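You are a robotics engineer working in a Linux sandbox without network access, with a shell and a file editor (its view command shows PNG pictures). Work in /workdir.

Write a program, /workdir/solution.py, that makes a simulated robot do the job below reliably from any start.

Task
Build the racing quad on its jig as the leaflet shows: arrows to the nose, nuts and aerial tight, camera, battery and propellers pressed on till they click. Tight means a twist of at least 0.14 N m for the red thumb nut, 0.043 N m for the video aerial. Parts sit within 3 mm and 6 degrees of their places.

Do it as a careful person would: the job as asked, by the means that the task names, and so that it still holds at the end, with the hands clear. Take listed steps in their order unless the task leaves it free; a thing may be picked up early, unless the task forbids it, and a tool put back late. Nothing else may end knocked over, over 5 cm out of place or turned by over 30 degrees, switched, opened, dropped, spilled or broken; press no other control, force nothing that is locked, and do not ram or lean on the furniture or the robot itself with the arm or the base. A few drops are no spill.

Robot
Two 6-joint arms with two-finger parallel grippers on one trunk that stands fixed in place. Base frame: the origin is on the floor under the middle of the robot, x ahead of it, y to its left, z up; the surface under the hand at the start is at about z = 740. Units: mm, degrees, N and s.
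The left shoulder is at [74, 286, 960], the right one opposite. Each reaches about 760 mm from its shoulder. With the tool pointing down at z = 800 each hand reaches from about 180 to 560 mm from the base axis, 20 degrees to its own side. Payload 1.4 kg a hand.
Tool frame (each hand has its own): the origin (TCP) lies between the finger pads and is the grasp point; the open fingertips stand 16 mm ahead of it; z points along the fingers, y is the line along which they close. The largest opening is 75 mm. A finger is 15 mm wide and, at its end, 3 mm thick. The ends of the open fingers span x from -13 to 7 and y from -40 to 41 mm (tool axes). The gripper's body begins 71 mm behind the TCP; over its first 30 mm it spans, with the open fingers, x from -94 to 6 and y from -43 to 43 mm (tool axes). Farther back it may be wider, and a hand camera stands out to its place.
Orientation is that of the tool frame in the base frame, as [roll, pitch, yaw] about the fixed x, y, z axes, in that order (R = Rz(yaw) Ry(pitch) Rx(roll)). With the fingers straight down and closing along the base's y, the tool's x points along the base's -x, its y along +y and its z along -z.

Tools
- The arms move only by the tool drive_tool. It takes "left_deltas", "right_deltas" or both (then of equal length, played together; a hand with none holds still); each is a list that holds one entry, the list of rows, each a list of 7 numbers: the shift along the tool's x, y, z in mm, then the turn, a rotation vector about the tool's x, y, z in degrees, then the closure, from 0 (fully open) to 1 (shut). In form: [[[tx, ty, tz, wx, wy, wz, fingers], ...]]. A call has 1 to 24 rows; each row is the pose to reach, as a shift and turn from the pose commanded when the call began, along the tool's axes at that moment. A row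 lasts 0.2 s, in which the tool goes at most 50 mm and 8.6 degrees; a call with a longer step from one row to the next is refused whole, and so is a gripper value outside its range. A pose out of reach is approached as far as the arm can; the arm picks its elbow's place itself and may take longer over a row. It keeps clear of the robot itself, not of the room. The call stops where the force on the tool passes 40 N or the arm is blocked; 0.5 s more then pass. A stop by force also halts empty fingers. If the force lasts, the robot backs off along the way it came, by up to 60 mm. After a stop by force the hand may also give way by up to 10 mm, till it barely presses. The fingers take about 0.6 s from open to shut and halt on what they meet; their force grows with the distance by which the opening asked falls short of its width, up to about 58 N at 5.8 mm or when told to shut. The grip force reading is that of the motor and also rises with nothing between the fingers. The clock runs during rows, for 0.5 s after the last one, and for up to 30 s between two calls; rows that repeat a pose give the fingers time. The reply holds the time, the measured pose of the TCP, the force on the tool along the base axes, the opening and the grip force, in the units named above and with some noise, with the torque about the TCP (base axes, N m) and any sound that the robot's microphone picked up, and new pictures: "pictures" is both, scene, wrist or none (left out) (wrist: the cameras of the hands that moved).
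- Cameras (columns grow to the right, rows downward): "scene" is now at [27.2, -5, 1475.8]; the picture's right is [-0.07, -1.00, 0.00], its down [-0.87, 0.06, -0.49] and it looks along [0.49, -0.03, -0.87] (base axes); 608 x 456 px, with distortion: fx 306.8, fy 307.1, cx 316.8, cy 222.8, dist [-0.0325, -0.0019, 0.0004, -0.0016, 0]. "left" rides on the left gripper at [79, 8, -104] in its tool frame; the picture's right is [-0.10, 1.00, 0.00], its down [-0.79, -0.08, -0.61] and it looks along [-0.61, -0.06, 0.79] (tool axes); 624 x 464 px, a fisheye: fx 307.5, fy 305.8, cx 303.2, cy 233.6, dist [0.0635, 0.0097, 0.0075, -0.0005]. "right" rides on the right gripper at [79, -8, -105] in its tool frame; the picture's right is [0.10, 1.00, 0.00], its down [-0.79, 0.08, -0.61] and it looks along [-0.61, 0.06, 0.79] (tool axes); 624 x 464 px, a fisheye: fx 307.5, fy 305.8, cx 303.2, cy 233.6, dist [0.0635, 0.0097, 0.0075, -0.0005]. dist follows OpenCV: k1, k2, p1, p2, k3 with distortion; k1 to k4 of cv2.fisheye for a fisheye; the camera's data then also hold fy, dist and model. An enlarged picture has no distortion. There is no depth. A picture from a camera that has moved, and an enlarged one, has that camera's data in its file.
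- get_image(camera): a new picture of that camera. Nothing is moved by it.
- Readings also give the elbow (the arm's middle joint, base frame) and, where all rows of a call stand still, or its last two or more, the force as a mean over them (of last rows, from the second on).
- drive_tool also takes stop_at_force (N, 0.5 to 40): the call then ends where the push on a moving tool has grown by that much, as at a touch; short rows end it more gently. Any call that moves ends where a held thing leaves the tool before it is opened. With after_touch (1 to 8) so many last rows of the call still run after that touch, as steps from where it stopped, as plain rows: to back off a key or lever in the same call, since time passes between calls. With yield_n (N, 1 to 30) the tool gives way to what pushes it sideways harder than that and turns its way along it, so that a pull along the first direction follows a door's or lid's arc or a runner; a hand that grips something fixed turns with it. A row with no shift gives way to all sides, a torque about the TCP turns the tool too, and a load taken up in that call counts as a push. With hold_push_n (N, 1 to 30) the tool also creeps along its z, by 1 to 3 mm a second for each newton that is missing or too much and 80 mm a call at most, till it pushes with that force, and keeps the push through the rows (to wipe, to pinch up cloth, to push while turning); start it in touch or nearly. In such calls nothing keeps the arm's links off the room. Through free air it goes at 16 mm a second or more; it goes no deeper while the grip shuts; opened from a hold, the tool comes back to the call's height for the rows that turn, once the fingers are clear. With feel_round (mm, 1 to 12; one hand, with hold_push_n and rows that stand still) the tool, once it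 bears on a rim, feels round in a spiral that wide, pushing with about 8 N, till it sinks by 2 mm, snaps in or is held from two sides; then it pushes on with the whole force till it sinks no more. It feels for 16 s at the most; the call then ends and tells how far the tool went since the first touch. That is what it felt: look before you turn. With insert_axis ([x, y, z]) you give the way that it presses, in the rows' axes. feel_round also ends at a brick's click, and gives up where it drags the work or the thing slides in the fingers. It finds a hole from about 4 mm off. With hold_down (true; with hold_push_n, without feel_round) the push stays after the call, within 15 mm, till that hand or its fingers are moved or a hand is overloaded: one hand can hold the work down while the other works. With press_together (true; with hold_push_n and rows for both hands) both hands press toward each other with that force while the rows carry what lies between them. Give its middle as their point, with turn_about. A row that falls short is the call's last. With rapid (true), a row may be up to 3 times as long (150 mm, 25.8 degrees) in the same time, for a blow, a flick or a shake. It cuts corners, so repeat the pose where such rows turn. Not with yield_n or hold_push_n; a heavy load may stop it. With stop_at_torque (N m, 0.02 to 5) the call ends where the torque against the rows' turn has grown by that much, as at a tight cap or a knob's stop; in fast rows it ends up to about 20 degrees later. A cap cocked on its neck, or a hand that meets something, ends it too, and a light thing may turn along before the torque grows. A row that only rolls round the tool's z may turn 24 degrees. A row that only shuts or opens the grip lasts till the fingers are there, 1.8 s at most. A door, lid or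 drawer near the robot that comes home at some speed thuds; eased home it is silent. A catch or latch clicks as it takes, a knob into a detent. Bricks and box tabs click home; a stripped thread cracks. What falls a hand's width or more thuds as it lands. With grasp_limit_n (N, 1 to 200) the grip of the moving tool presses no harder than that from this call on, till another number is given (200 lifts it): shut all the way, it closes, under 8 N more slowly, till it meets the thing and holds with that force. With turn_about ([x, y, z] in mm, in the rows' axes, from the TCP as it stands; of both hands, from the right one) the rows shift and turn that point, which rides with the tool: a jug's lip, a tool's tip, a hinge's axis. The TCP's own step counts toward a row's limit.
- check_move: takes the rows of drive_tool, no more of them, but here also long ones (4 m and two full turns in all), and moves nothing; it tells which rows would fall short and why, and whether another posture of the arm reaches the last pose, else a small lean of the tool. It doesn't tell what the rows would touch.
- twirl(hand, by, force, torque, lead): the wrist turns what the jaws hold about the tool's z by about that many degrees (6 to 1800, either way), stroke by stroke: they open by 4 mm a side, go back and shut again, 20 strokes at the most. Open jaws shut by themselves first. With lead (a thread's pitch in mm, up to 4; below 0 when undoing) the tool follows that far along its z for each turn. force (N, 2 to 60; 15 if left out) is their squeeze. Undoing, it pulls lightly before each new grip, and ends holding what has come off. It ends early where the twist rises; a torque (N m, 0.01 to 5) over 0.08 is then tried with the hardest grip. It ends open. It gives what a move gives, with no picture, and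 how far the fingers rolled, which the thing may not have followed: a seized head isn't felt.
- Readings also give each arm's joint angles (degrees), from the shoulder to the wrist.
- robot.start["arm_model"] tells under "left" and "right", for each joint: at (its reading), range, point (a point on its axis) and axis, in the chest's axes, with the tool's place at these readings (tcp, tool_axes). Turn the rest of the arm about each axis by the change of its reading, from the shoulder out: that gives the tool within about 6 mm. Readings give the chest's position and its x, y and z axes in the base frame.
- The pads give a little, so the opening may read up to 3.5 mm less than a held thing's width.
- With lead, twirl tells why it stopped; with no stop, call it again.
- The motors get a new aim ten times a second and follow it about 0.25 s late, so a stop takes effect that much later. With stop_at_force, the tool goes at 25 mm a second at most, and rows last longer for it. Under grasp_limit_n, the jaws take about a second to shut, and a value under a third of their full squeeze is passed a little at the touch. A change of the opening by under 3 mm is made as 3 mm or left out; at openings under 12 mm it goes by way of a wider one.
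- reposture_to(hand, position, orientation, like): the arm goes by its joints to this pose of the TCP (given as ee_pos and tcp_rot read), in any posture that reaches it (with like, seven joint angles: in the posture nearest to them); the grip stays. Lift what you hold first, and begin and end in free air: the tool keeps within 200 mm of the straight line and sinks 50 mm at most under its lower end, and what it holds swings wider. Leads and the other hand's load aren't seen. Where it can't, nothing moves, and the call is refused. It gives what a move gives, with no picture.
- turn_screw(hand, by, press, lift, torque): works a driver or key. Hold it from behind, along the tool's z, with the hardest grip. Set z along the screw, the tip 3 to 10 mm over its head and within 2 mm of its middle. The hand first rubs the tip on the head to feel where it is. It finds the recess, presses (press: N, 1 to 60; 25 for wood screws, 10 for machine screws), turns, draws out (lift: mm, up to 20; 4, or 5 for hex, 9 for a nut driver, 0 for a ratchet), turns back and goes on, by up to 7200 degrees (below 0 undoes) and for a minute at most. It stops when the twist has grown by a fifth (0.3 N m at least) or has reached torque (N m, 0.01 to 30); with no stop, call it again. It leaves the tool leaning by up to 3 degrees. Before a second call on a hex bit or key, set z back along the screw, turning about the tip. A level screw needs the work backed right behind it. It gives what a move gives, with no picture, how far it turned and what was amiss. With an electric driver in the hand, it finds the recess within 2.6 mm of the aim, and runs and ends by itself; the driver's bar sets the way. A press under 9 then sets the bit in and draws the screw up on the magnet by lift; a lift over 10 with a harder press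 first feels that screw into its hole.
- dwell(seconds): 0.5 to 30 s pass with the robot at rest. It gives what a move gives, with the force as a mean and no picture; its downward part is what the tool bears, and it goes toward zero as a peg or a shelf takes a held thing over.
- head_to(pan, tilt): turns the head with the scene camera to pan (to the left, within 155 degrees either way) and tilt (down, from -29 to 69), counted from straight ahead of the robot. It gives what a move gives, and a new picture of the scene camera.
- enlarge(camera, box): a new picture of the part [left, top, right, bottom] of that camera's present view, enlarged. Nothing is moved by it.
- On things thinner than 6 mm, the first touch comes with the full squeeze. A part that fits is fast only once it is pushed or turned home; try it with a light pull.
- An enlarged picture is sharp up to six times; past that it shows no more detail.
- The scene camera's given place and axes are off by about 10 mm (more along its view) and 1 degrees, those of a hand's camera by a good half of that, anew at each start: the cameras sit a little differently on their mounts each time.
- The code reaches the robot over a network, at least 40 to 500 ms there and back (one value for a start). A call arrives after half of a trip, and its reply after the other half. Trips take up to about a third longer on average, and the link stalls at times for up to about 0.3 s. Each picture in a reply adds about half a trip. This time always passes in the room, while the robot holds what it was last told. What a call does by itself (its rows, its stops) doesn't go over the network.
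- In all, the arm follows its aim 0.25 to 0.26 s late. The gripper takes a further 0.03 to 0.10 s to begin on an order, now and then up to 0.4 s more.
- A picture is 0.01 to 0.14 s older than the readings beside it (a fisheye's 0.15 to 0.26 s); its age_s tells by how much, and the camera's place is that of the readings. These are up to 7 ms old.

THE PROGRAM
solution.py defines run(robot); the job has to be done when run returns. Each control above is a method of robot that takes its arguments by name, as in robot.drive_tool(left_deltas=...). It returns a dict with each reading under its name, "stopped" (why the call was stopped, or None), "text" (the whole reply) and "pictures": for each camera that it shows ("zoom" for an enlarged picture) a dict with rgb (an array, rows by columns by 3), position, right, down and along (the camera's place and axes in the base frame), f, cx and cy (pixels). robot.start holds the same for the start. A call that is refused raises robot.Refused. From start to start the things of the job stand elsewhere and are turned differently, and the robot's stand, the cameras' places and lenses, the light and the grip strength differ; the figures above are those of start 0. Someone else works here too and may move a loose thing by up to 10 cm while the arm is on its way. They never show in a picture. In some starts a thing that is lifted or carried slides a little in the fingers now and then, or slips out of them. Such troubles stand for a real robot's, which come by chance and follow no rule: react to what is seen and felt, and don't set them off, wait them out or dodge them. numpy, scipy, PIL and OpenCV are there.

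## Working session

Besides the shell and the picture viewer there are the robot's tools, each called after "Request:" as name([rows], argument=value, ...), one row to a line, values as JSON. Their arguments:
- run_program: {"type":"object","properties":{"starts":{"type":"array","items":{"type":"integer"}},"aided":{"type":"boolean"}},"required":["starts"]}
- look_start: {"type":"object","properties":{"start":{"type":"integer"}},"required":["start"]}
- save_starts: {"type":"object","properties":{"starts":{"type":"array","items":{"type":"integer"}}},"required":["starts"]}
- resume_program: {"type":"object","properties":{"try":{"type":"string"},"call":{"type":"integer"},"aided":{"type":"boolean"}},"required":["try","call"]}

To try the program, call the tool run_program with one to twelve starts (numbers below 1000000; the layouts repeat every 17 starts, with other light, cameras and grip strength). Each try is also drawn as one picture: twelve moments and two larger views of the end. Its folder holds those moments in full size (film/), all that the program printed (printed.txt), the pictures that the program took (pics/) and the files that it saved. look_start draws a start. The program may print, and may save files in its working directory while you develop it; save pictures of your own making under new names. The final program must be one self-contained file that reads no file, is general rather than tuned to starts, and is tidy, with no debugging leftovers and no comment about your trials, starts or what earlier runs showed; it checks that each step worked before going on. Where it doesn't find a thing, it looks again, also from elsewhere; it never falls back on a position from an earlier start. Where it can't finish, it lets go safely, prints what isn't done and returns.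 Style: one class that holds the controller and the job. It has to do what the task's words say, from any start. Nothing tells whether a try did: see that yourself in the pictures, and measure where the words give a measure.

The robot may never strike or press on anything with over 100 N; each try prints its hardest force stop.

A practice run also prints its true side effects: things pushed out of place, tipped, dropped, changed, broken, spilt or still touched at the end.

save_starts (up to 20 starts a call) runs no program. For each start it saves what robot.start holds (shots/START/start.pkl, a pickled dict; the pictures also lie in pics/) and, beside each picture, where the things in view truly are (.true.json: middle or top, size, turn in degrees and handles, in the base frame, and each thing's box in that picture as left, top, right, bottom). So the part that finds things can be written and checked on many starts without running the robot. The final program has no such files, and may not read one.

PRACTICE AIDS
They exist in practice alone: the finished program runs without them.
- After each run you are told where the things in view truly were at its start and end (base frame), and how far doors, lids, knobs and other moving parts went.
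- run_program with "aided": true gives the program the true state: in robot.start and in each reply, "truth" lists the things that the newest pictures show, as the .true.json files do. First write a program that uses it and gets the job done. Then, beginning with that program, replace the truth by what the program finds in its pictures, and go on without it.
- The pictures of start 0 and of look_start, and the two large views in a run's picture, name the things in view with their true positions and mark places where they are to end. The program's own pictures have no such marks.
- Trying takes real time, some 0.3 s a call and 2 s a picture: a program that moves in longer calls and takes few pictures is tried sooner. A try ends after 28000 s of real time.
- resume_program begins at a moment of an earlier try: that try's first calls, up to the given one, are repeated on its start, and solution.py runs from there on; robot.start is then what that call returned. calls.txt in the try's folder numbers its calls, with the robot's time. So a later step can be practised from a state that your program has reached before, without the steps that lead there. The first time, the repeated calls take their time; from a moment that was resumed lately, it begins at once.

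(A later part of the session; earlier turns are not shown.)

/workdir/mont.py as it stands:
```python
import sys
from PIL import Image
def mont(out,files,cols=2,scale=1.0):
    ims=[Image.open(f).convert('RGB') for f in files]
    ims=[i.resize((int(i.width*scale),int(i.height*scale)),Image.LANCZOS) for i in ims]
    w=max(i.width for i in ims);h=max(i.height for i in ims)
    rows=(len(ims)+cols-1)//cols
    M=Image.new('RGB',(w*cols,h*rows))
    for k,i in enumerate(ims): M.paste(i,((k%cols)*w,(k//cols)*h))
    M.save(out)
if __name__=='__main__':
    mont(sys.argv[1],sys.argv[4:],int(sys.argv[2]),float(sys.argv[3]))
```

View /workdir/v/a.png

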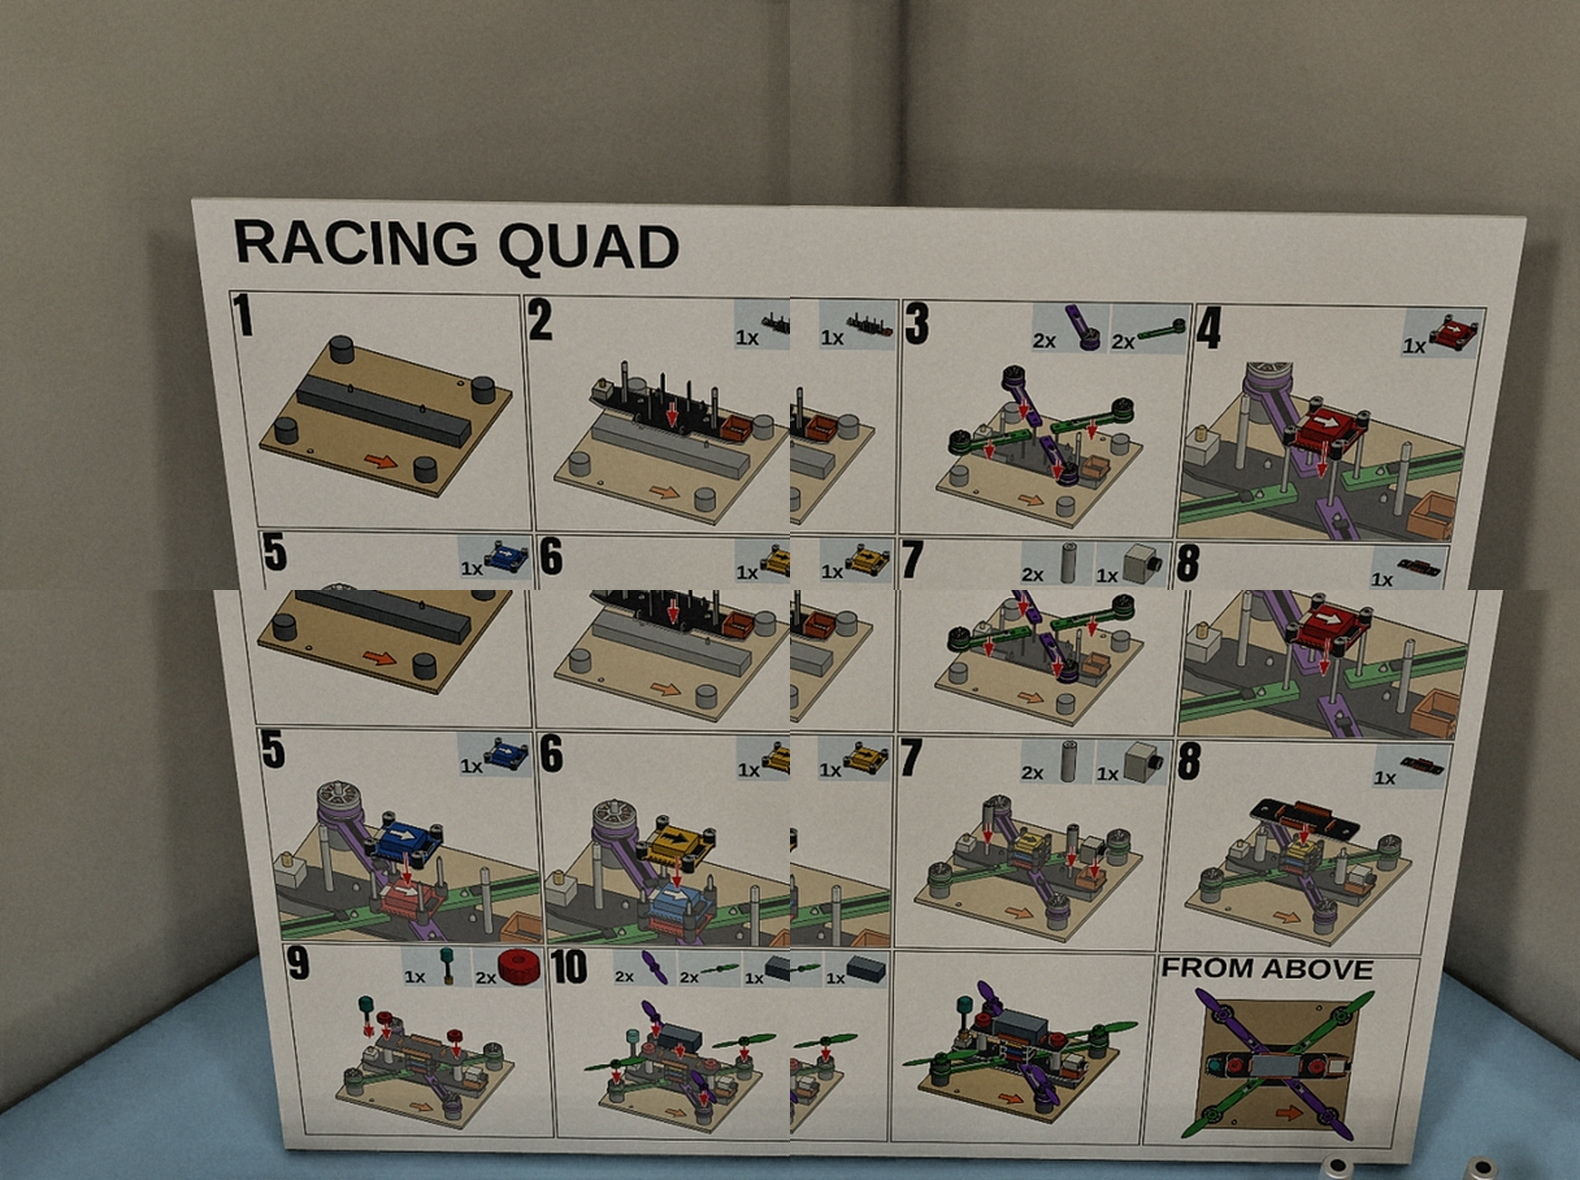

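View /workdir/v/b.png

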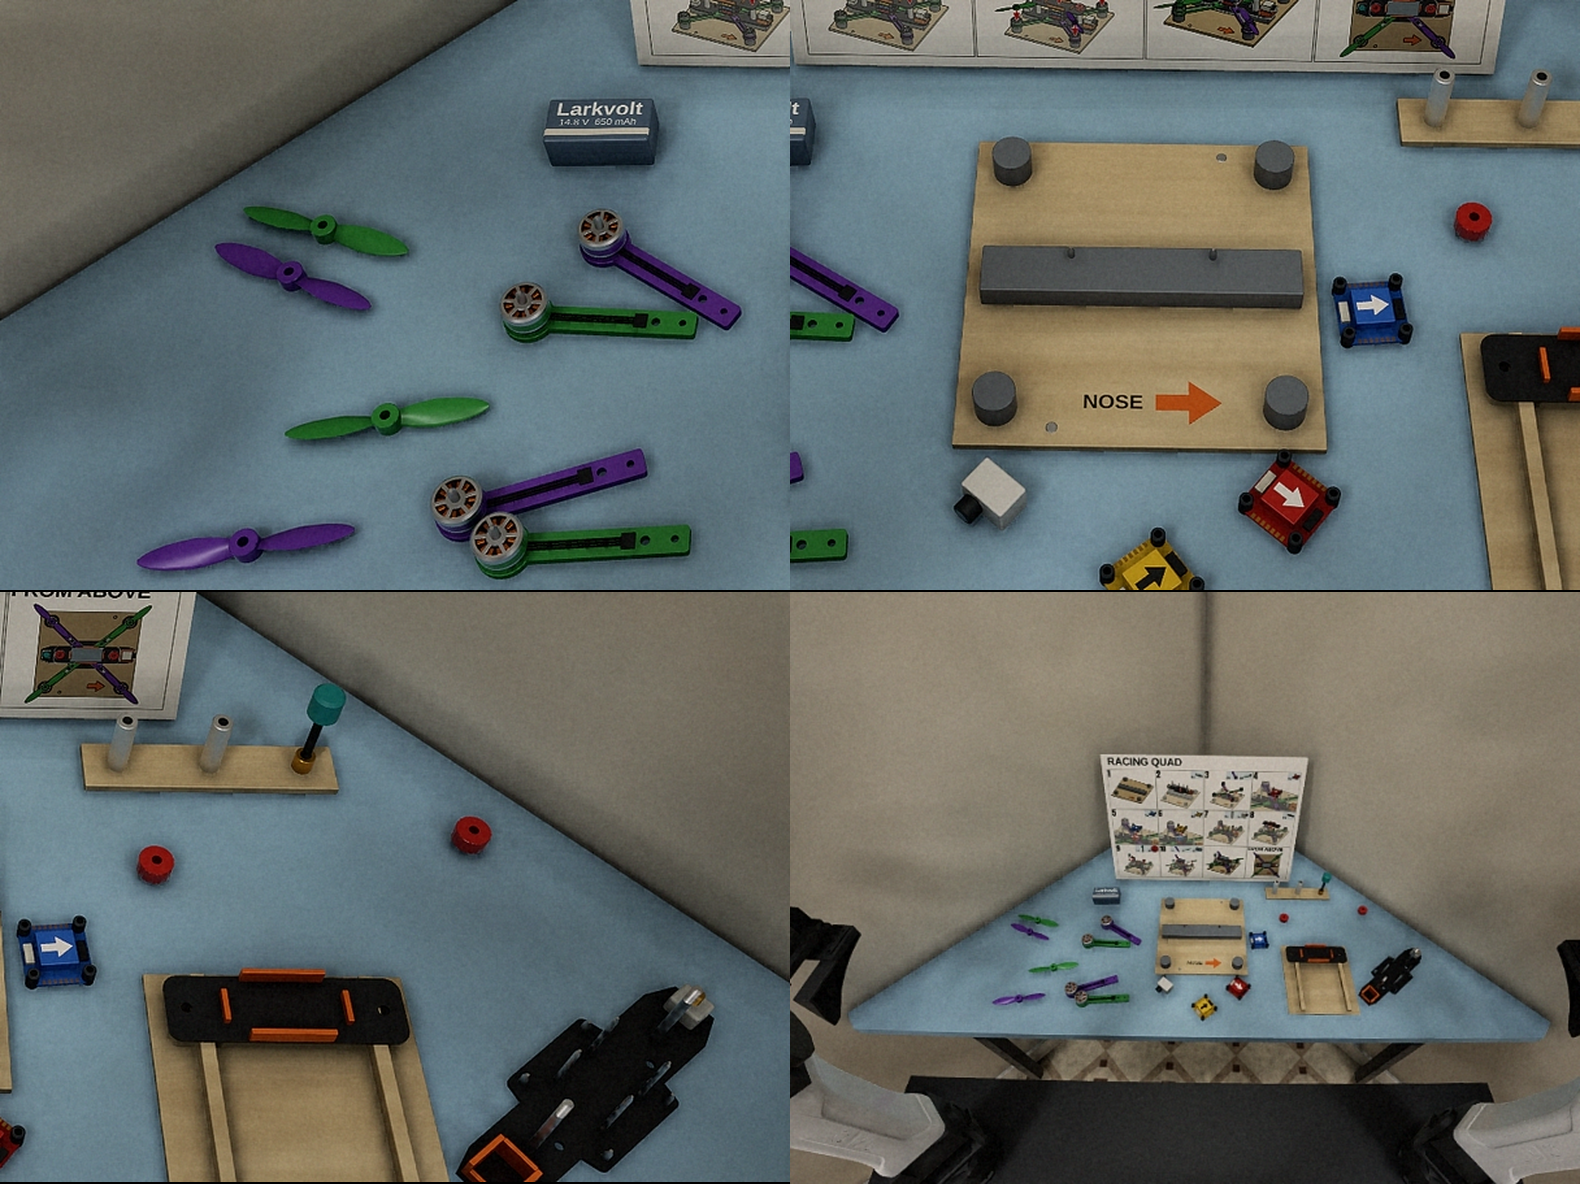

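```bash
cd /workdir; python3 - <<'EOF'
from PIL import Image
M=Image.new('RGB',(3*640,4*360))
for k in range(12):
    im=Image.open(f'runs/004_start{k}/pics/002_scene.png').crop((90,170,490,395)).resize((640,360),Image.LANCZOS)
    M.paste(im,((k%3)*640,(k//3)*360))
M.save('v/c.png')
EOF
python3 mont.py v/d.png 3 0.9 runs/004_start{1,2,5,6,9,10}/pics/003_zoom.png
```

```text
(no output)
```

View /workdir/v/c.png

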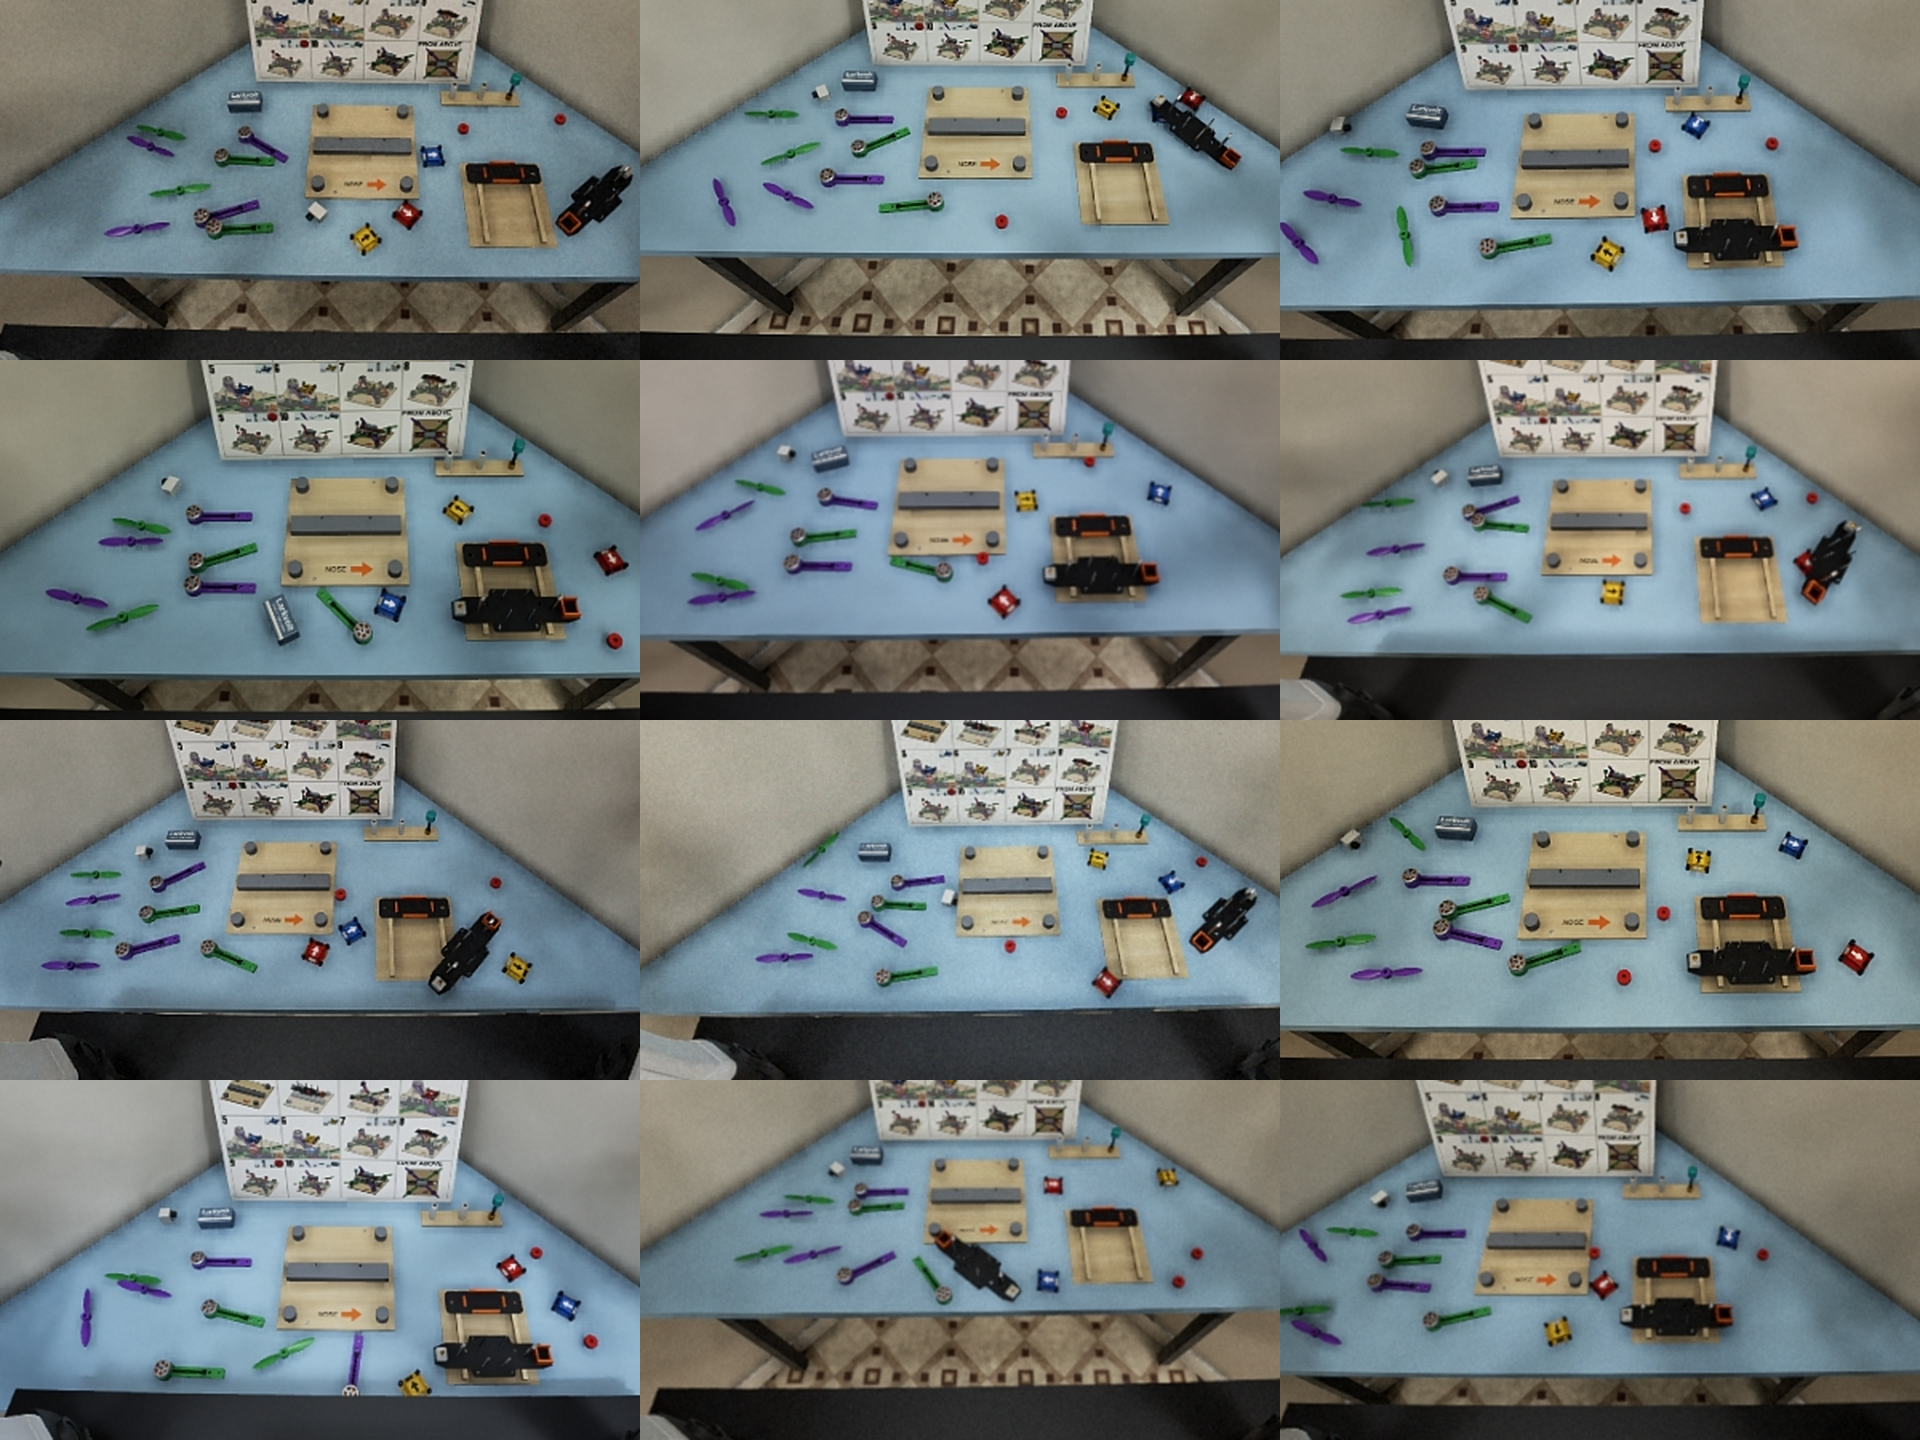

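View /workdir/v/d.png

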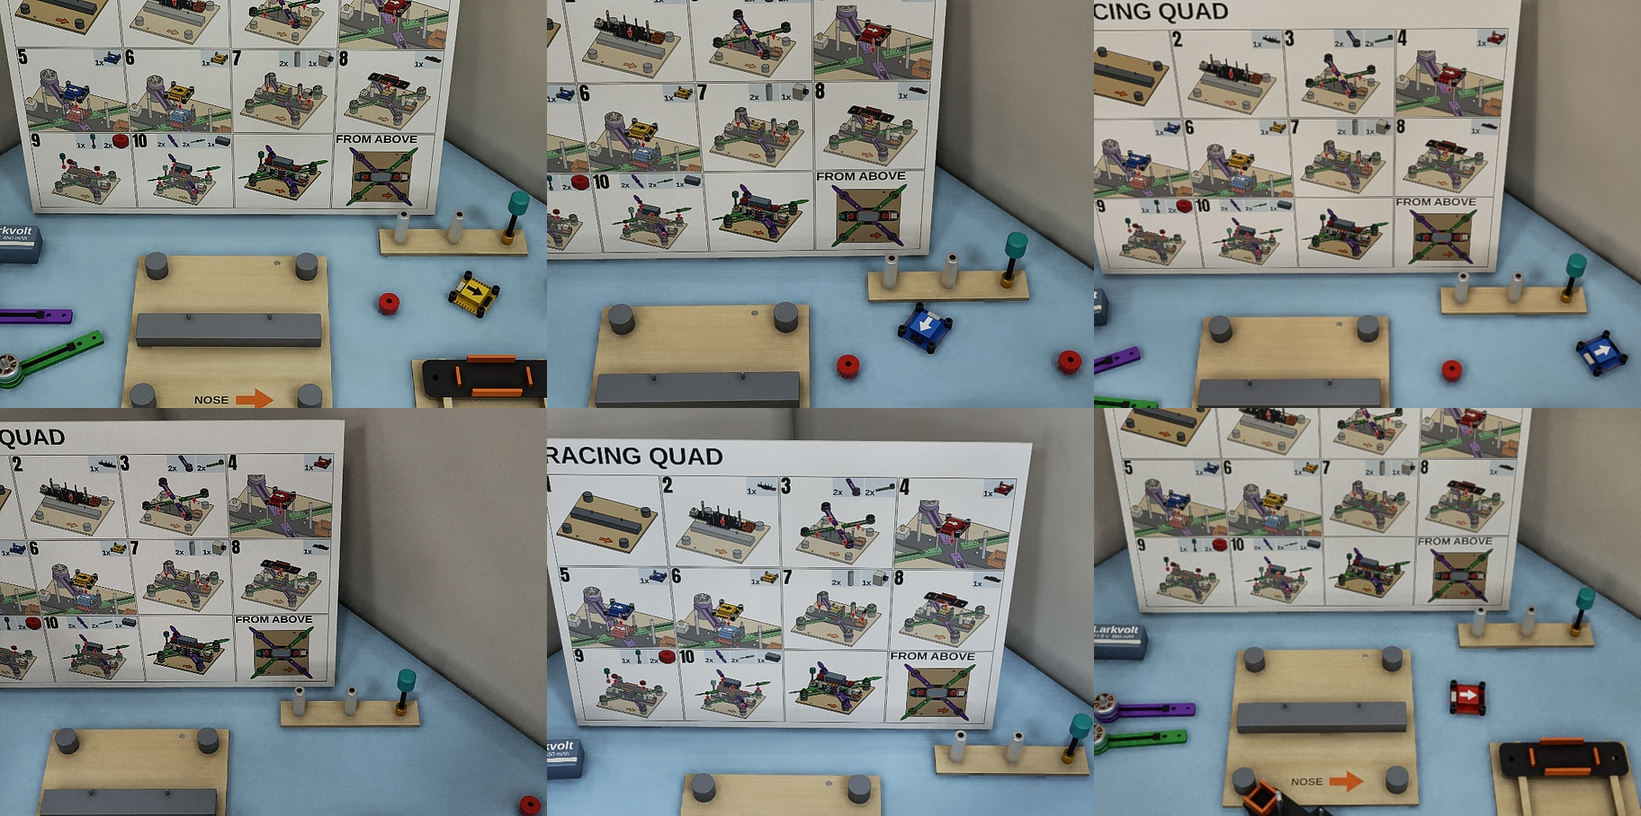

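```bash
cd /workdir; python3 - <<'EOF'
import pickle, numpy as np, json
from scipy.spatial.transform import Rotation as Rot
np.set_printoptions(precision=2,suppress=True,linewidth=160)
def fk(m,q):
    R=np.eye(3);t=np.zeros(3)
    for p,a,q0,qq in zip(m['point'],m['axis'],m['at'],q):
        a=np.array(a);p=np.array(p)
        if not a.any(): continue
        Ri=Rot.from_rotvec(a/np.linalg.norm(a)*np.radians(qq-q0)).as_matrix()
        t=t+R@(p-Ri@p);R=R@Ri
    return R@np.array(m['tcp'])+t+[0,0,960], R@np.array(m['tool_axes']).T
S=[pickle.load(open(f'shots/{k}/start.pkl','rb')) for k in range(17)]
for k in (0,1,2,3):
  for h in ('left','right'):
    m=S[k]['arm_model'][h]
    for j in (5,6):
        p,R=fk(m,S[j][h+'_joint angles'])
        print(k,h,j,p-S[j][h+'_ee_pos'],Rot.from_matrix(R.T@Rot.from_euler('xyz',S[j][h+'_tcp_rot'],degrees=True).as_matrix()).as_rotvec(degrees=True))
for h in ('left','right'):
    m=S[0]['arm_model'][h]
    for q in ([0,0,0,90,90,90,0],[10,0,0,90,90,90,0],[0,0,0,90,90,100,0],[0,0,0,90,90,90,10],[0,0,0,90,80,90,0]):
        p,R=fk(m,q);print(h,q,p,Rot.from_matrix(R).as_euler('xyz',degrees=True))
for k in range(17):
    s=S[k]
    print(k,s['left_ee_pos'],s['right_ee_pos'],s['head pan, tilt'],[ (c,s['pictures'][c]['f'],s['pictures'][c]['cx'],s['pictures'][c]['cy'],s['pictures'][c]['rgb'].shape[:2]) for c in ('scene','left')], s['pictures']['left']['dist'])
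    T={}
    for c in ('scene','left','right'):
        for t in json.load(open(f'shots/{k}/pics/000_{c}.true.json'))['things']: T[(t['name'],tuple(t['centre']))]=t
    print('    ',[(t['name'][:12],t['centre'],t['tilt'],t['foot_top_z']) for t in T.values() if t['tilt'] or t['name'] in('top plate',)], {t['name'] for t in T.values()}-{'bottom plate','green motor arm','purple motor arm','red speed controller board','blue flight controller board','yellow video transmitter board','top plate','spacer sleeve','green push-on propeller','purple push-on propeller','red thumb nut'})
EOF
```

```text
0 left 5 [ 0.08 -0.32  0.06] [-0.01  0.01 -0.11]
0 left 6 [-0.23 -0.05 -0.06] [-0.05 -0.1  -0.  ]
0 right 5 [-0.14  0.15 -0.04] [-0.03  0.03  0.1 ]
0 right 6 [ 0.26 -0.17  0.23] [ 0.04 -0.01 -0.  ]
1 left 5 [ 0.07 -0.35  0.04] [-0.01  0.01 -0.1 ]
1 left 6 [-0.23 -0.08 -0.09] [-0.06 -0.1   0.  ]
1 right 5 [-0.21  0.11  0.01] [-0.04  0.02  0.11]
1 right 6 [ 0.18 -0.22  0.28] [ 0.03 -0.02  0.01]
2 left 5 [ 0.02 -0.33  0.1 ] [-0.01  0.01 -0.11]
2 left 6 [-0.27 -0.08 -0.01] [-0.06 -0.1  -0.01]
2 right 5 [-0.18  0.15 -0.05] [-0.04  0.02  0.11]
2 right 6 [ 0.22 -0.18  0.22] [ 0.03 -0.02  0.01]
3 left 5 [ 0.01 -0.35  0.01] [-0.01  0.   -0.1 ]
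3 left 6 [-0.27 -0.07 -0.11] [-0.06 -0.1   0.  ]
3 right 5 [-0.18  0.15 -0.01] [-0.03  0.03  0.1 ]
3 right 6 [ 0.22 -0.18  0.26] [ 0.04 -0.01 -0.  ]
left [0, 0, 0, 90, 90, 90, 0] [ 281.    299.99 1043.71] [180.    -0.   179.99]
left [10, 0, 0, 90, 90, 90, 0] [ 277.64  261.62 1043.71] [180.    -0.   169.99]
left [0, 0, 0, 90, 90, 100, 0] [ 281.    328.88 1046.25] [170.  -0. 180.]
left [0, 0, 0, 90, 90, 90, 10] [ 281.67  292.35 1043.71] [ 180.     -0.   -170.01]
left [0, 0, 0, 90, 80, 90, 0] [ 323.4   299.99 1039.72] [180.    10.   179.99]
right [0, 0, 0, 90, 90, 90, 0] [ 280.99 -299.98 1043.7 ] [-180.    0.  180.]
right [10, 0, 0, 90, 90, 90, 0] [ 277.63 -261.6  1043.7 ] [-180.    0. -170.]
right [0, 0, 0, 90, 90, 100, 0] [ 280.99 -328.87 1046.22] [-170.    0.  180.]
right [0, 0, 0, 90, 90, 90, 10] [ 281.66 -292.34 1043.7 ] [-180.    0.  170.]
right [0, 0, 0, 90, 80, 90, 0] [ 323.4  -299.98 1039.71] [-180.   10.  180.]
0 [267.5, 61.1, 999.5] [344.5, -192.5, 964.8] [-3.9, 60.6] [('scene', 306.8, 316.8, 222.8, (456, 608)), ('left', 307.5, 303.2, 233.6, (464, 624))] [ 0.06  0.01  0.01 -0.  ]
     [('top plate', [433.0, -240.0, 759.0], 0, [754.0, 765.0])] set()
1 [319.5, 103.6, 966.4] [261.5, -466.6, 963.0] [6.8, 50.4] [('scene', 306.8, 316.8, 222.8, (456, 608)), ('left', 307.5, 303.2, 233.6, (464, 624))] [ 0.06  0.01  0.01 -0.  ]
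     [('bottom plate', [515.0, -353.0, 777.0], 6, [739.0, 814.0]), ('top plate', [468.0, -205.0, 759.0], 0, [754.0, 765.0])] set()
2 [301.6, 255.3, 964.9] [267.6, -60.0, 986.2] [14.8, 64.9] [('scene', 322.8, 316.8, 222.8, (456, 608)), ('left', 307.5, 303.2, 233.6, (464, 624))] [ 0.06  0.01  0.01 -0.  ]
     [('top plate', [398.0, -134.0, 759.0], 0, [754.0, 765.0])] set()
3 [312.5, 119.3, 965.4] [256.8, -91.2, 1019.0] [1.9, 62.7] [('scene', 331.2, 316.8, 222.8, (456, 608)), ('left', 307.5, 303.2, 233.6, (464, 624))] [ 0.06  0.01  0.01 -0.  ]
     [('top plate', [398.0, -205.0, 759.0], 0, [754.0, 765.0])] set()
4 [296.5, 156.7, 1001.2] [320.0, -94.4, 964.9] [13.4, 62.4] [('scene', 313.5, 316.8, 222.8, (456, 608)), ('left', 307.5, 303.2, 233.6, (464, 624))] [ 0.06  0.01  0.01 -0.  ]
     [('top plate', [433.0, -169.0, 759.0], 0, [754.0, 765.0])] set()
5 [306.7, 131.5, 965.2] [262.6, -72.1, 993.2] [0.4, 60.4] [('scene', 286.7, 316.8, 222.8, (456, 608)), ('left', 307.5, 303.2, 233.6, (464, 624))] [ 0.06  0.01  0.01 -0.  ]
     [('bottom plate', [338.0, -336.0, 777.0], 14, [736.0, 818.0]), ('top plate', [362.0, -169.0, 759.0], 0, [754.0, 765.0])] set()
6 [309.3, 239.7, 1006.3] [266.9, -56.6, 965.2] [15.7, 64.3] [('scene', 270.4, 316.8, 222.8, (456, 608)), ('left', 307.5, 303.2, 233.6, (464, 624))] [ 0.06  0.01  0.01 -0.  ]
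     [('bottom plate', [285.0, -185.0, 778.0], 8, [738.0, 817.0]), ('top plate', [362.0, -99.0, 759.0], 0, [754.0, 765.0])] set()
7 [288.1, 417.3, 962.7] [339.4, -202.4, 965.0] [-0.6, 64.0] [('scene', 266.4, 316.8, 222.8, (456, 608)), ('left', 307.5, 303.2, 233.6, (464, 624))] [ 0.06  0.01  0.01 -0.  ]
     [('red speed co', [234.0, -165.0, 747.0], 3, [740.0, 754.0]), ('top plate', [362.0, -240.0, 759.0], 0, [754.0, 765.0])] set()
8 [288.3, 273.1, 964.8] [272.6, -7.1, 964.7] [13.8, 63.6] [('scene', 334.8, 316.8, 222.8, (456, 608)), ('left', 307.5, 303.2, 233.6, (464, 624))] [ 0.06  0.01  0.01 -0.  ]
     [('top plate', [398.0, -134.0, 759.0], 0, [754.0, 765.0])] set()
9 [320.9, 99.2, 964.9] [321.6, -228.2, 1030.2] [9.7, 62.7] [('scene', 295.2, 316.8, 222.8, (456, 608)), ('left', 307.5, 303.2, 233.6, (464, 624))] [ 0.06  0.01  0.01 -0.  ]
     [('top plate', [327.0, -205.0, 759.0], 0, [754.0, 765.0])] set()
10 [309.1, 135.2, 989.6] [273.3, -447.5, 964.1] [8.9, 68.4] [('scene', 281.3, 316.8, 222.8, (456, 608)), ('left', 307.5, 303.2, 233.6, (464, 624))] [ 0.06  0.01  0.01 -0.  ]
     [('bottom plate', [379.0, 32.0, 772.0], 3, [739.0, 804.0]), ('top plate', [468.0, -205.0, 759.0], 0, [754.0, 765.0])] set()
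11 [321.8, 291.5, 965.8] [271.5, -7.2, 965.2] [18.2, 63.8] [('scene', 291.4, 316.8, 222.8, (456, 608)), ('left', 307.5, 303.2, 233.6, (464, 624))] [ 0.06  0.01  0.01 -0.  ]
     [('top plate', [398.0, -63.0, 759.0], 0, [754.0, 765.0]), ('red thumb nu', [428.0, 74.0, 748.0], 9, [739.0, 757.0])] set()
12 [339.0, 205.4, 964.9] [312.8, -118.1, 964.8] [14.1, 64.6] [('scene', 296.7, 316.8, 222.8, (456, 608)), ('left', 307.5, 303.2, 233.6, (464, 624))] [ 0.06  0.01  0.01 -0.  ]
     [('top plate', [362.0, -169.0, 759.0], 0, [754.0, 765.0])] set()
13 [260.1, 81.8, 1017.3] [342.3, -199.5, 966.3] [-2.5, 60.2] [('scene', 285.5, 316.8, 222.8, (456, 608)), ('left', 307.5, 303.2, 233.6, (464, 624))] [ 0.06  0.01  0.01 -0.  ]
     [('bottom plate', [430.0, -400.0, 778.0], 7, [740.0, 817.0]), ('top plate', [433.0, -240.0, 759.0], 0, [754.0, 765.0])] set()
14 [263.1, 56.3, 970.6] [328.7, -341.2, 965.1] [-7.1, 63.1] [('scene', 273.7, 316.8, 222.8, (456, 608)), ('left', 307.5, 303.2, 233.6, (464, 624))] [ 0.06  0.01  0.01 -0.  ]
     [('bottom plate', [343.0, -454.0, 776.0], 6, [739.0, 814.0]), ('top plate', [398.0, -346.0, 759.0], 0, [754.0, 765.0])] set()
15 [325.0, 226.3, 964.8] [271.7, -37.6, 964.1] [15.2, 62.5] [('scene', 296.4, 316.8, 222.8, (456, 608)), ('left', 307.5, 303.2, 233.6, (464, 624))] [ 0.06  0.01  0.01 -0.  ]
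     [('top plate', [433.0, -98.0, 759.0], 0, [754.0, 765.0])] set()
16 [318.8, 101.6, 964.8] [330.2, -219.8, 965.1] [2.2, 65.1] [('scene', 308.0, 316.8, 222.8, (456, 608)), ('left', 307.5, 303.2, 233.6, (464, 624))] [ 0.06  0.01  0.01 -0.  ]
     [('top plate', [362.0, -240.0, 759.0], 0, [754.0, 765.0]), ('purple push-', [277.0, 62.0, 745.0], 3, [738.0, 753.0])] set()
```

```bash
mkdir -p /workdir/dev && cd /workdir
cat > dev/kin.py <<'EOF'
import numpy as np, pickle, time, cv2
from scipy.spatial.transform import Rotation as Rot
SIDE={'left':1,'right':-1}
def pose(p,R):
    T=np.eye(4);T[:3,:3]=R;T[:3,3]=p;return T
def inv(T):
    return pose(-T[:3,:3].T@T[:3,3],T[:3,:3].T)
def rot(ax,d): return Rot.from_euler(ax,d,degrees=True).as_matrix()
DOWN=np.diag([-1.,1,-1])
def toolR(yaw,pitch): return rot('z',yaw)@rot('y',-pitch)@DOWN
LO=np.array([-148,-88,2,-88,2,-118.]);HI=np.array([173,118,175,88,178,118.])
def ik(h,T):
    s=SIDE[h]
    R=T[...,:3,:3];W=T[...,:3,3]+R@np.array([-44.,0,-166.3])-[60,300*s,960]
    a=np.arctan2(W[...,1],W[...,0]);r=np.hypot(W[...,0],W[...,1])
    er=np.stack([np.cos(a),np.sin(a),0*a],-1);et=np.stack([-np.sin(a),np.cos(a),0*a],-1)
    z=R[...,:,2]
    lat=np.arcsin(np.clip((z*et).sum(-1),-1,1))
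    pit=np.arctan2((z*er).sum(-1),-z[...,2])
    fw=er*np.cos(pit)[...,None]+np.array([0,0,1.])*np.sin(pit)[...,None]
    roll=np.arctan2(-(R[...,:,1]*fw).sum(-1),-(R[...,:,0]*fw).sum(-1))
    u=r-20-74*np.sin(pit);v=W[...,2]+74*np.cos(pit)
    d=np.hypot(u,v);L1,L2=264.,np.hypot(245,60)
    c=(d*d-L1*L1-L2*L2)/(2*L1*L2)
    e=np.arccos(np.clip(c,-1,1))
    q2=np.arctan2(u,v)-np.arctan2(L2*np.sin(e),L1+L2*np.cos(e))
    q3=e+np.arctan2(60,245)
    q4=np.pi-pit-q2-q3
    q=np.degrees(np.stack([-s*a,q2,q3,q4,np.pi/2+s*lat,s*roll],-1))
    return q,d
def read(r,h): return pose(r[h+'_ee_pos'],rot('xyz',r[h+'_tcp_rot']))
def campose(p): return pose(p['position'],np.array([p['right'],p['down'],p['along']]).T)
def project(p,Xc):
    Xc=np.asarray(Xc,float)
    x=Xc[...,0]/Xc[...,2];y=Xc[...,1]/Xc[...,2]
    if p.get('model')=='fisheye':
        rr=np.hypot(Xc[...,0],Xc[...,1])+1e-12;t=np.arctan2(rr,Xc[...,2]);k=p['dist'];t2=t*t
        s=t*(1+t2*(k[0]+t2*(k[1]+t2*(k[2]+t2*k[3]))))/rr
        x=Xc[...,0]*s;y=Xc[...,1]*s
    elif p.get('model')=='radial':
        k=p['dist'];r2=x*x+y*y;s=1+r2*(k[0]+r2*(k[1]+r2*k[4]))
        x,y=x*s+2*k[2]*x*y+k[3]*(r2+2*x*x),y*s+k[2]*(r2+2*y*y)+2*k[3]*x*y
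    return np.stack([p['cx']+p['f']*x,p['cy']+p.get('fy',p['f'])*y],-1)
def app(T,X): return np.asarray(X,float)@T[:3,:3].T+T[:3,3]
class Dev:
    def __init__(s,robot):
        s.robot=robot;s.r=robot.start;s.log=[('start',{},s.r)]
        s.cmd={h:read(s.r,h) for h in SIDE};s.g={h:0. for h in SIDE}
        s.cam={}
        if 'left' in s.r.get('pictures',{}):
            s.cam={h:inv(s.cmd[h])@campose(s.r['pictures'][h]) for h in SIDE};s.pic={h:s.r['pictures'][h] for h in SIDE}
    def call(s,name,**k):
        t=time.time();r=getattr(s.robot,name)(**k);r['real']=time.time()-t;r['cmd']={h:T.copy() for h,T in s.cmd.items()}
        if 'left_ee_pos' in r: s.r=r
        s.log.append((name,k,r));return r
    def move(s,h,T,g=None,step=45,n=1,hold=0,**k):
        if g is not None: s.g[h]=g
        D=inv(s.cmd[h])@T;w=Rot.from_matrix(D[:3,:3]).as_rotvec(degrees=True);d=D[:3,3]
        m=max(n,int(max(np.linalg.norm(d)/step,np.linalg.norm(w)/8))+1)
        if m+hold>24:
            s.move(h,s.cmd[h]@pose(d/2,Rot.from_rotvec(w/2,degrees=True).as_matrix()),step=step);return s.move(h,T,step=step,hold=hold,**k)
        rows=[[float(x) for x in (*(d*min(i,m)/m),*(w*min(i,m)/m),s.g[h])] for i in range(1,m+1+hold)]
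        s.cmd[h]=T.copy()
        return s.call('drive_tool',**{h+'_deltas':[rows]},**k)
    def save(s): pickle.dump(s.log,open('log.pkl','wb'))
EOF
python3 - <<'EOF'
import sys;sys.path.insert(0,'/workdir/dev')
from kin import *
np.set_printoptions(precision=2,suppress=True,linewidth=160)
for k in (1,5):
    s=pickle.load(open(f'/workdir/shots/{k}/start.pkl','rb'))
    for h in SIDE:
        print(ik(h,read(s,h))[0],s[h+'_joint angles'])
        print(inv(read(s,h))@campose(s['pictures'][h]))
print(toolR(0,20))
EOF
```

```text
[32.73 18.26 86.24 73.93 89.58 32.62] [32.7, 18.3, 0.0, 86.2, 74.0, 89.6, 32.6]
[[  -0.1    -0.79   -0.61   78.73]
 [   0.99   -0.08   -0.06    7.97]
 [  -0.     -0.61    0.79 -104.42]
 [   0.      0.      0.      1.  ]]
[-33.68   4.96 103.3   71.14  90.92 -33.39] [-33.6, 5.0, 0.0, 103.3, 71.2, 91.0, -33.3]
[[   0.1    -0.79   -0.61   78.07]
 [   1.      0.08    0.06   -8.24]
 [  -0.     -0.61    0.79 -105.56]
 [   0.      0.      0.      1.  ]]
[29.95 13.76 92.47 73.49 89.7  29.95] [30.0, 13.8, 0.0, 92.4, 73.5, 89.7, 29.9]
[[  -0.1    -0.79   -0.61   77.92]
 [   1.     -0.08   -0.06    7.88]
 [   0.     -0.61    0.79 -103.29]
 [   0.      0.      0.      1.  ]]
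[42.53 13.69 86.21 79.7  89.56 42.44] [42.6, 13.7, 0.0, 86.2, 79.7, 89.6, 42.4]
[[   0.1    -0.79   -0.61   79.31]
 [   1.      0.08    0.06   -6.66]
 [   0.     -0.61    0.79 -105.48]
 [   0.      0.      0.      1.  ]]
[[-0.94  0.    0.34]
 [ 0.    1.    0.  ]
 [-0.34  0.   -0.94]]
```

```bash
cd /workdir; cat > dev/ortho.py <<'EOF'
import sys;sys.path.insert(0,'/workdir/dev')
from kin import *
def ortho(p,Tc,x0,x1,y0,y1,z,res,T=np.eye(4)):
    # picture: up=+x, left=+y
    xs=np.arange(x1,x0,-res);ys=np.arange(y1,y0,-res)
    X=np.stack([*np.meshgrid(xs,ys,indexing='ij'),np.full((len(xs),len(ys)),z)],-1)
    uv=project(p,app(inv(Tc)@T,X)).astype(np.float32)
    return cv2.remap(p['rgb'],uv[...,0],uv[...,1],cv2.INTER_CUBIC)
def grid(im,x1,y1,res,step,col=(255,255,0)):
    im=im.copy();h,w=im.shape[:2];ov=im.copy()
    for x in np.arange(np.floor(x1/step)*step,x1-h*res,-step):
        v=int(round((x1-x)/res));cv2.line(ov,(0,v),(w,v),col,1);cv2.putText(im,f'{x:g}',(2,v-2),0,.4,col,1);cv2.putText(ov,f'{x:g}',(2,v-2),0,.4,col,1)
    for y in np.arange(np.floor(y1/step)*step,y1-w*res,-step):
        u=int(round((y1-y)/res));cv2.line(ov,(u,0),(u,h),col,1);cv2.putText(im,f'{y:g}',(u+2,12),0,.4,col,1);cv2.putText(ov,f'{y:g}',(u+2,12),0,.4,col,1)
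    return cv2.addWeighted(im,.7,ov,.3,0)
def save(f,im): cv2.imwrite(f,im[...,::-1])
EOF
python3 - <<'EOF'
import sys;sys.path.insert(0,'/workdir/dev')
from ortho import *
L=pickle.load(open('/workdir/runs/004_start0/log.pkl','rb'))
p=L[1]['pictures']['scene']
im=ortho(p,campose(p),200,1100,-800,800,740,1)
save('/workdir/v/a.png',grid(im,1100,800,1,100))
EOF
```

```text
(no output)
```

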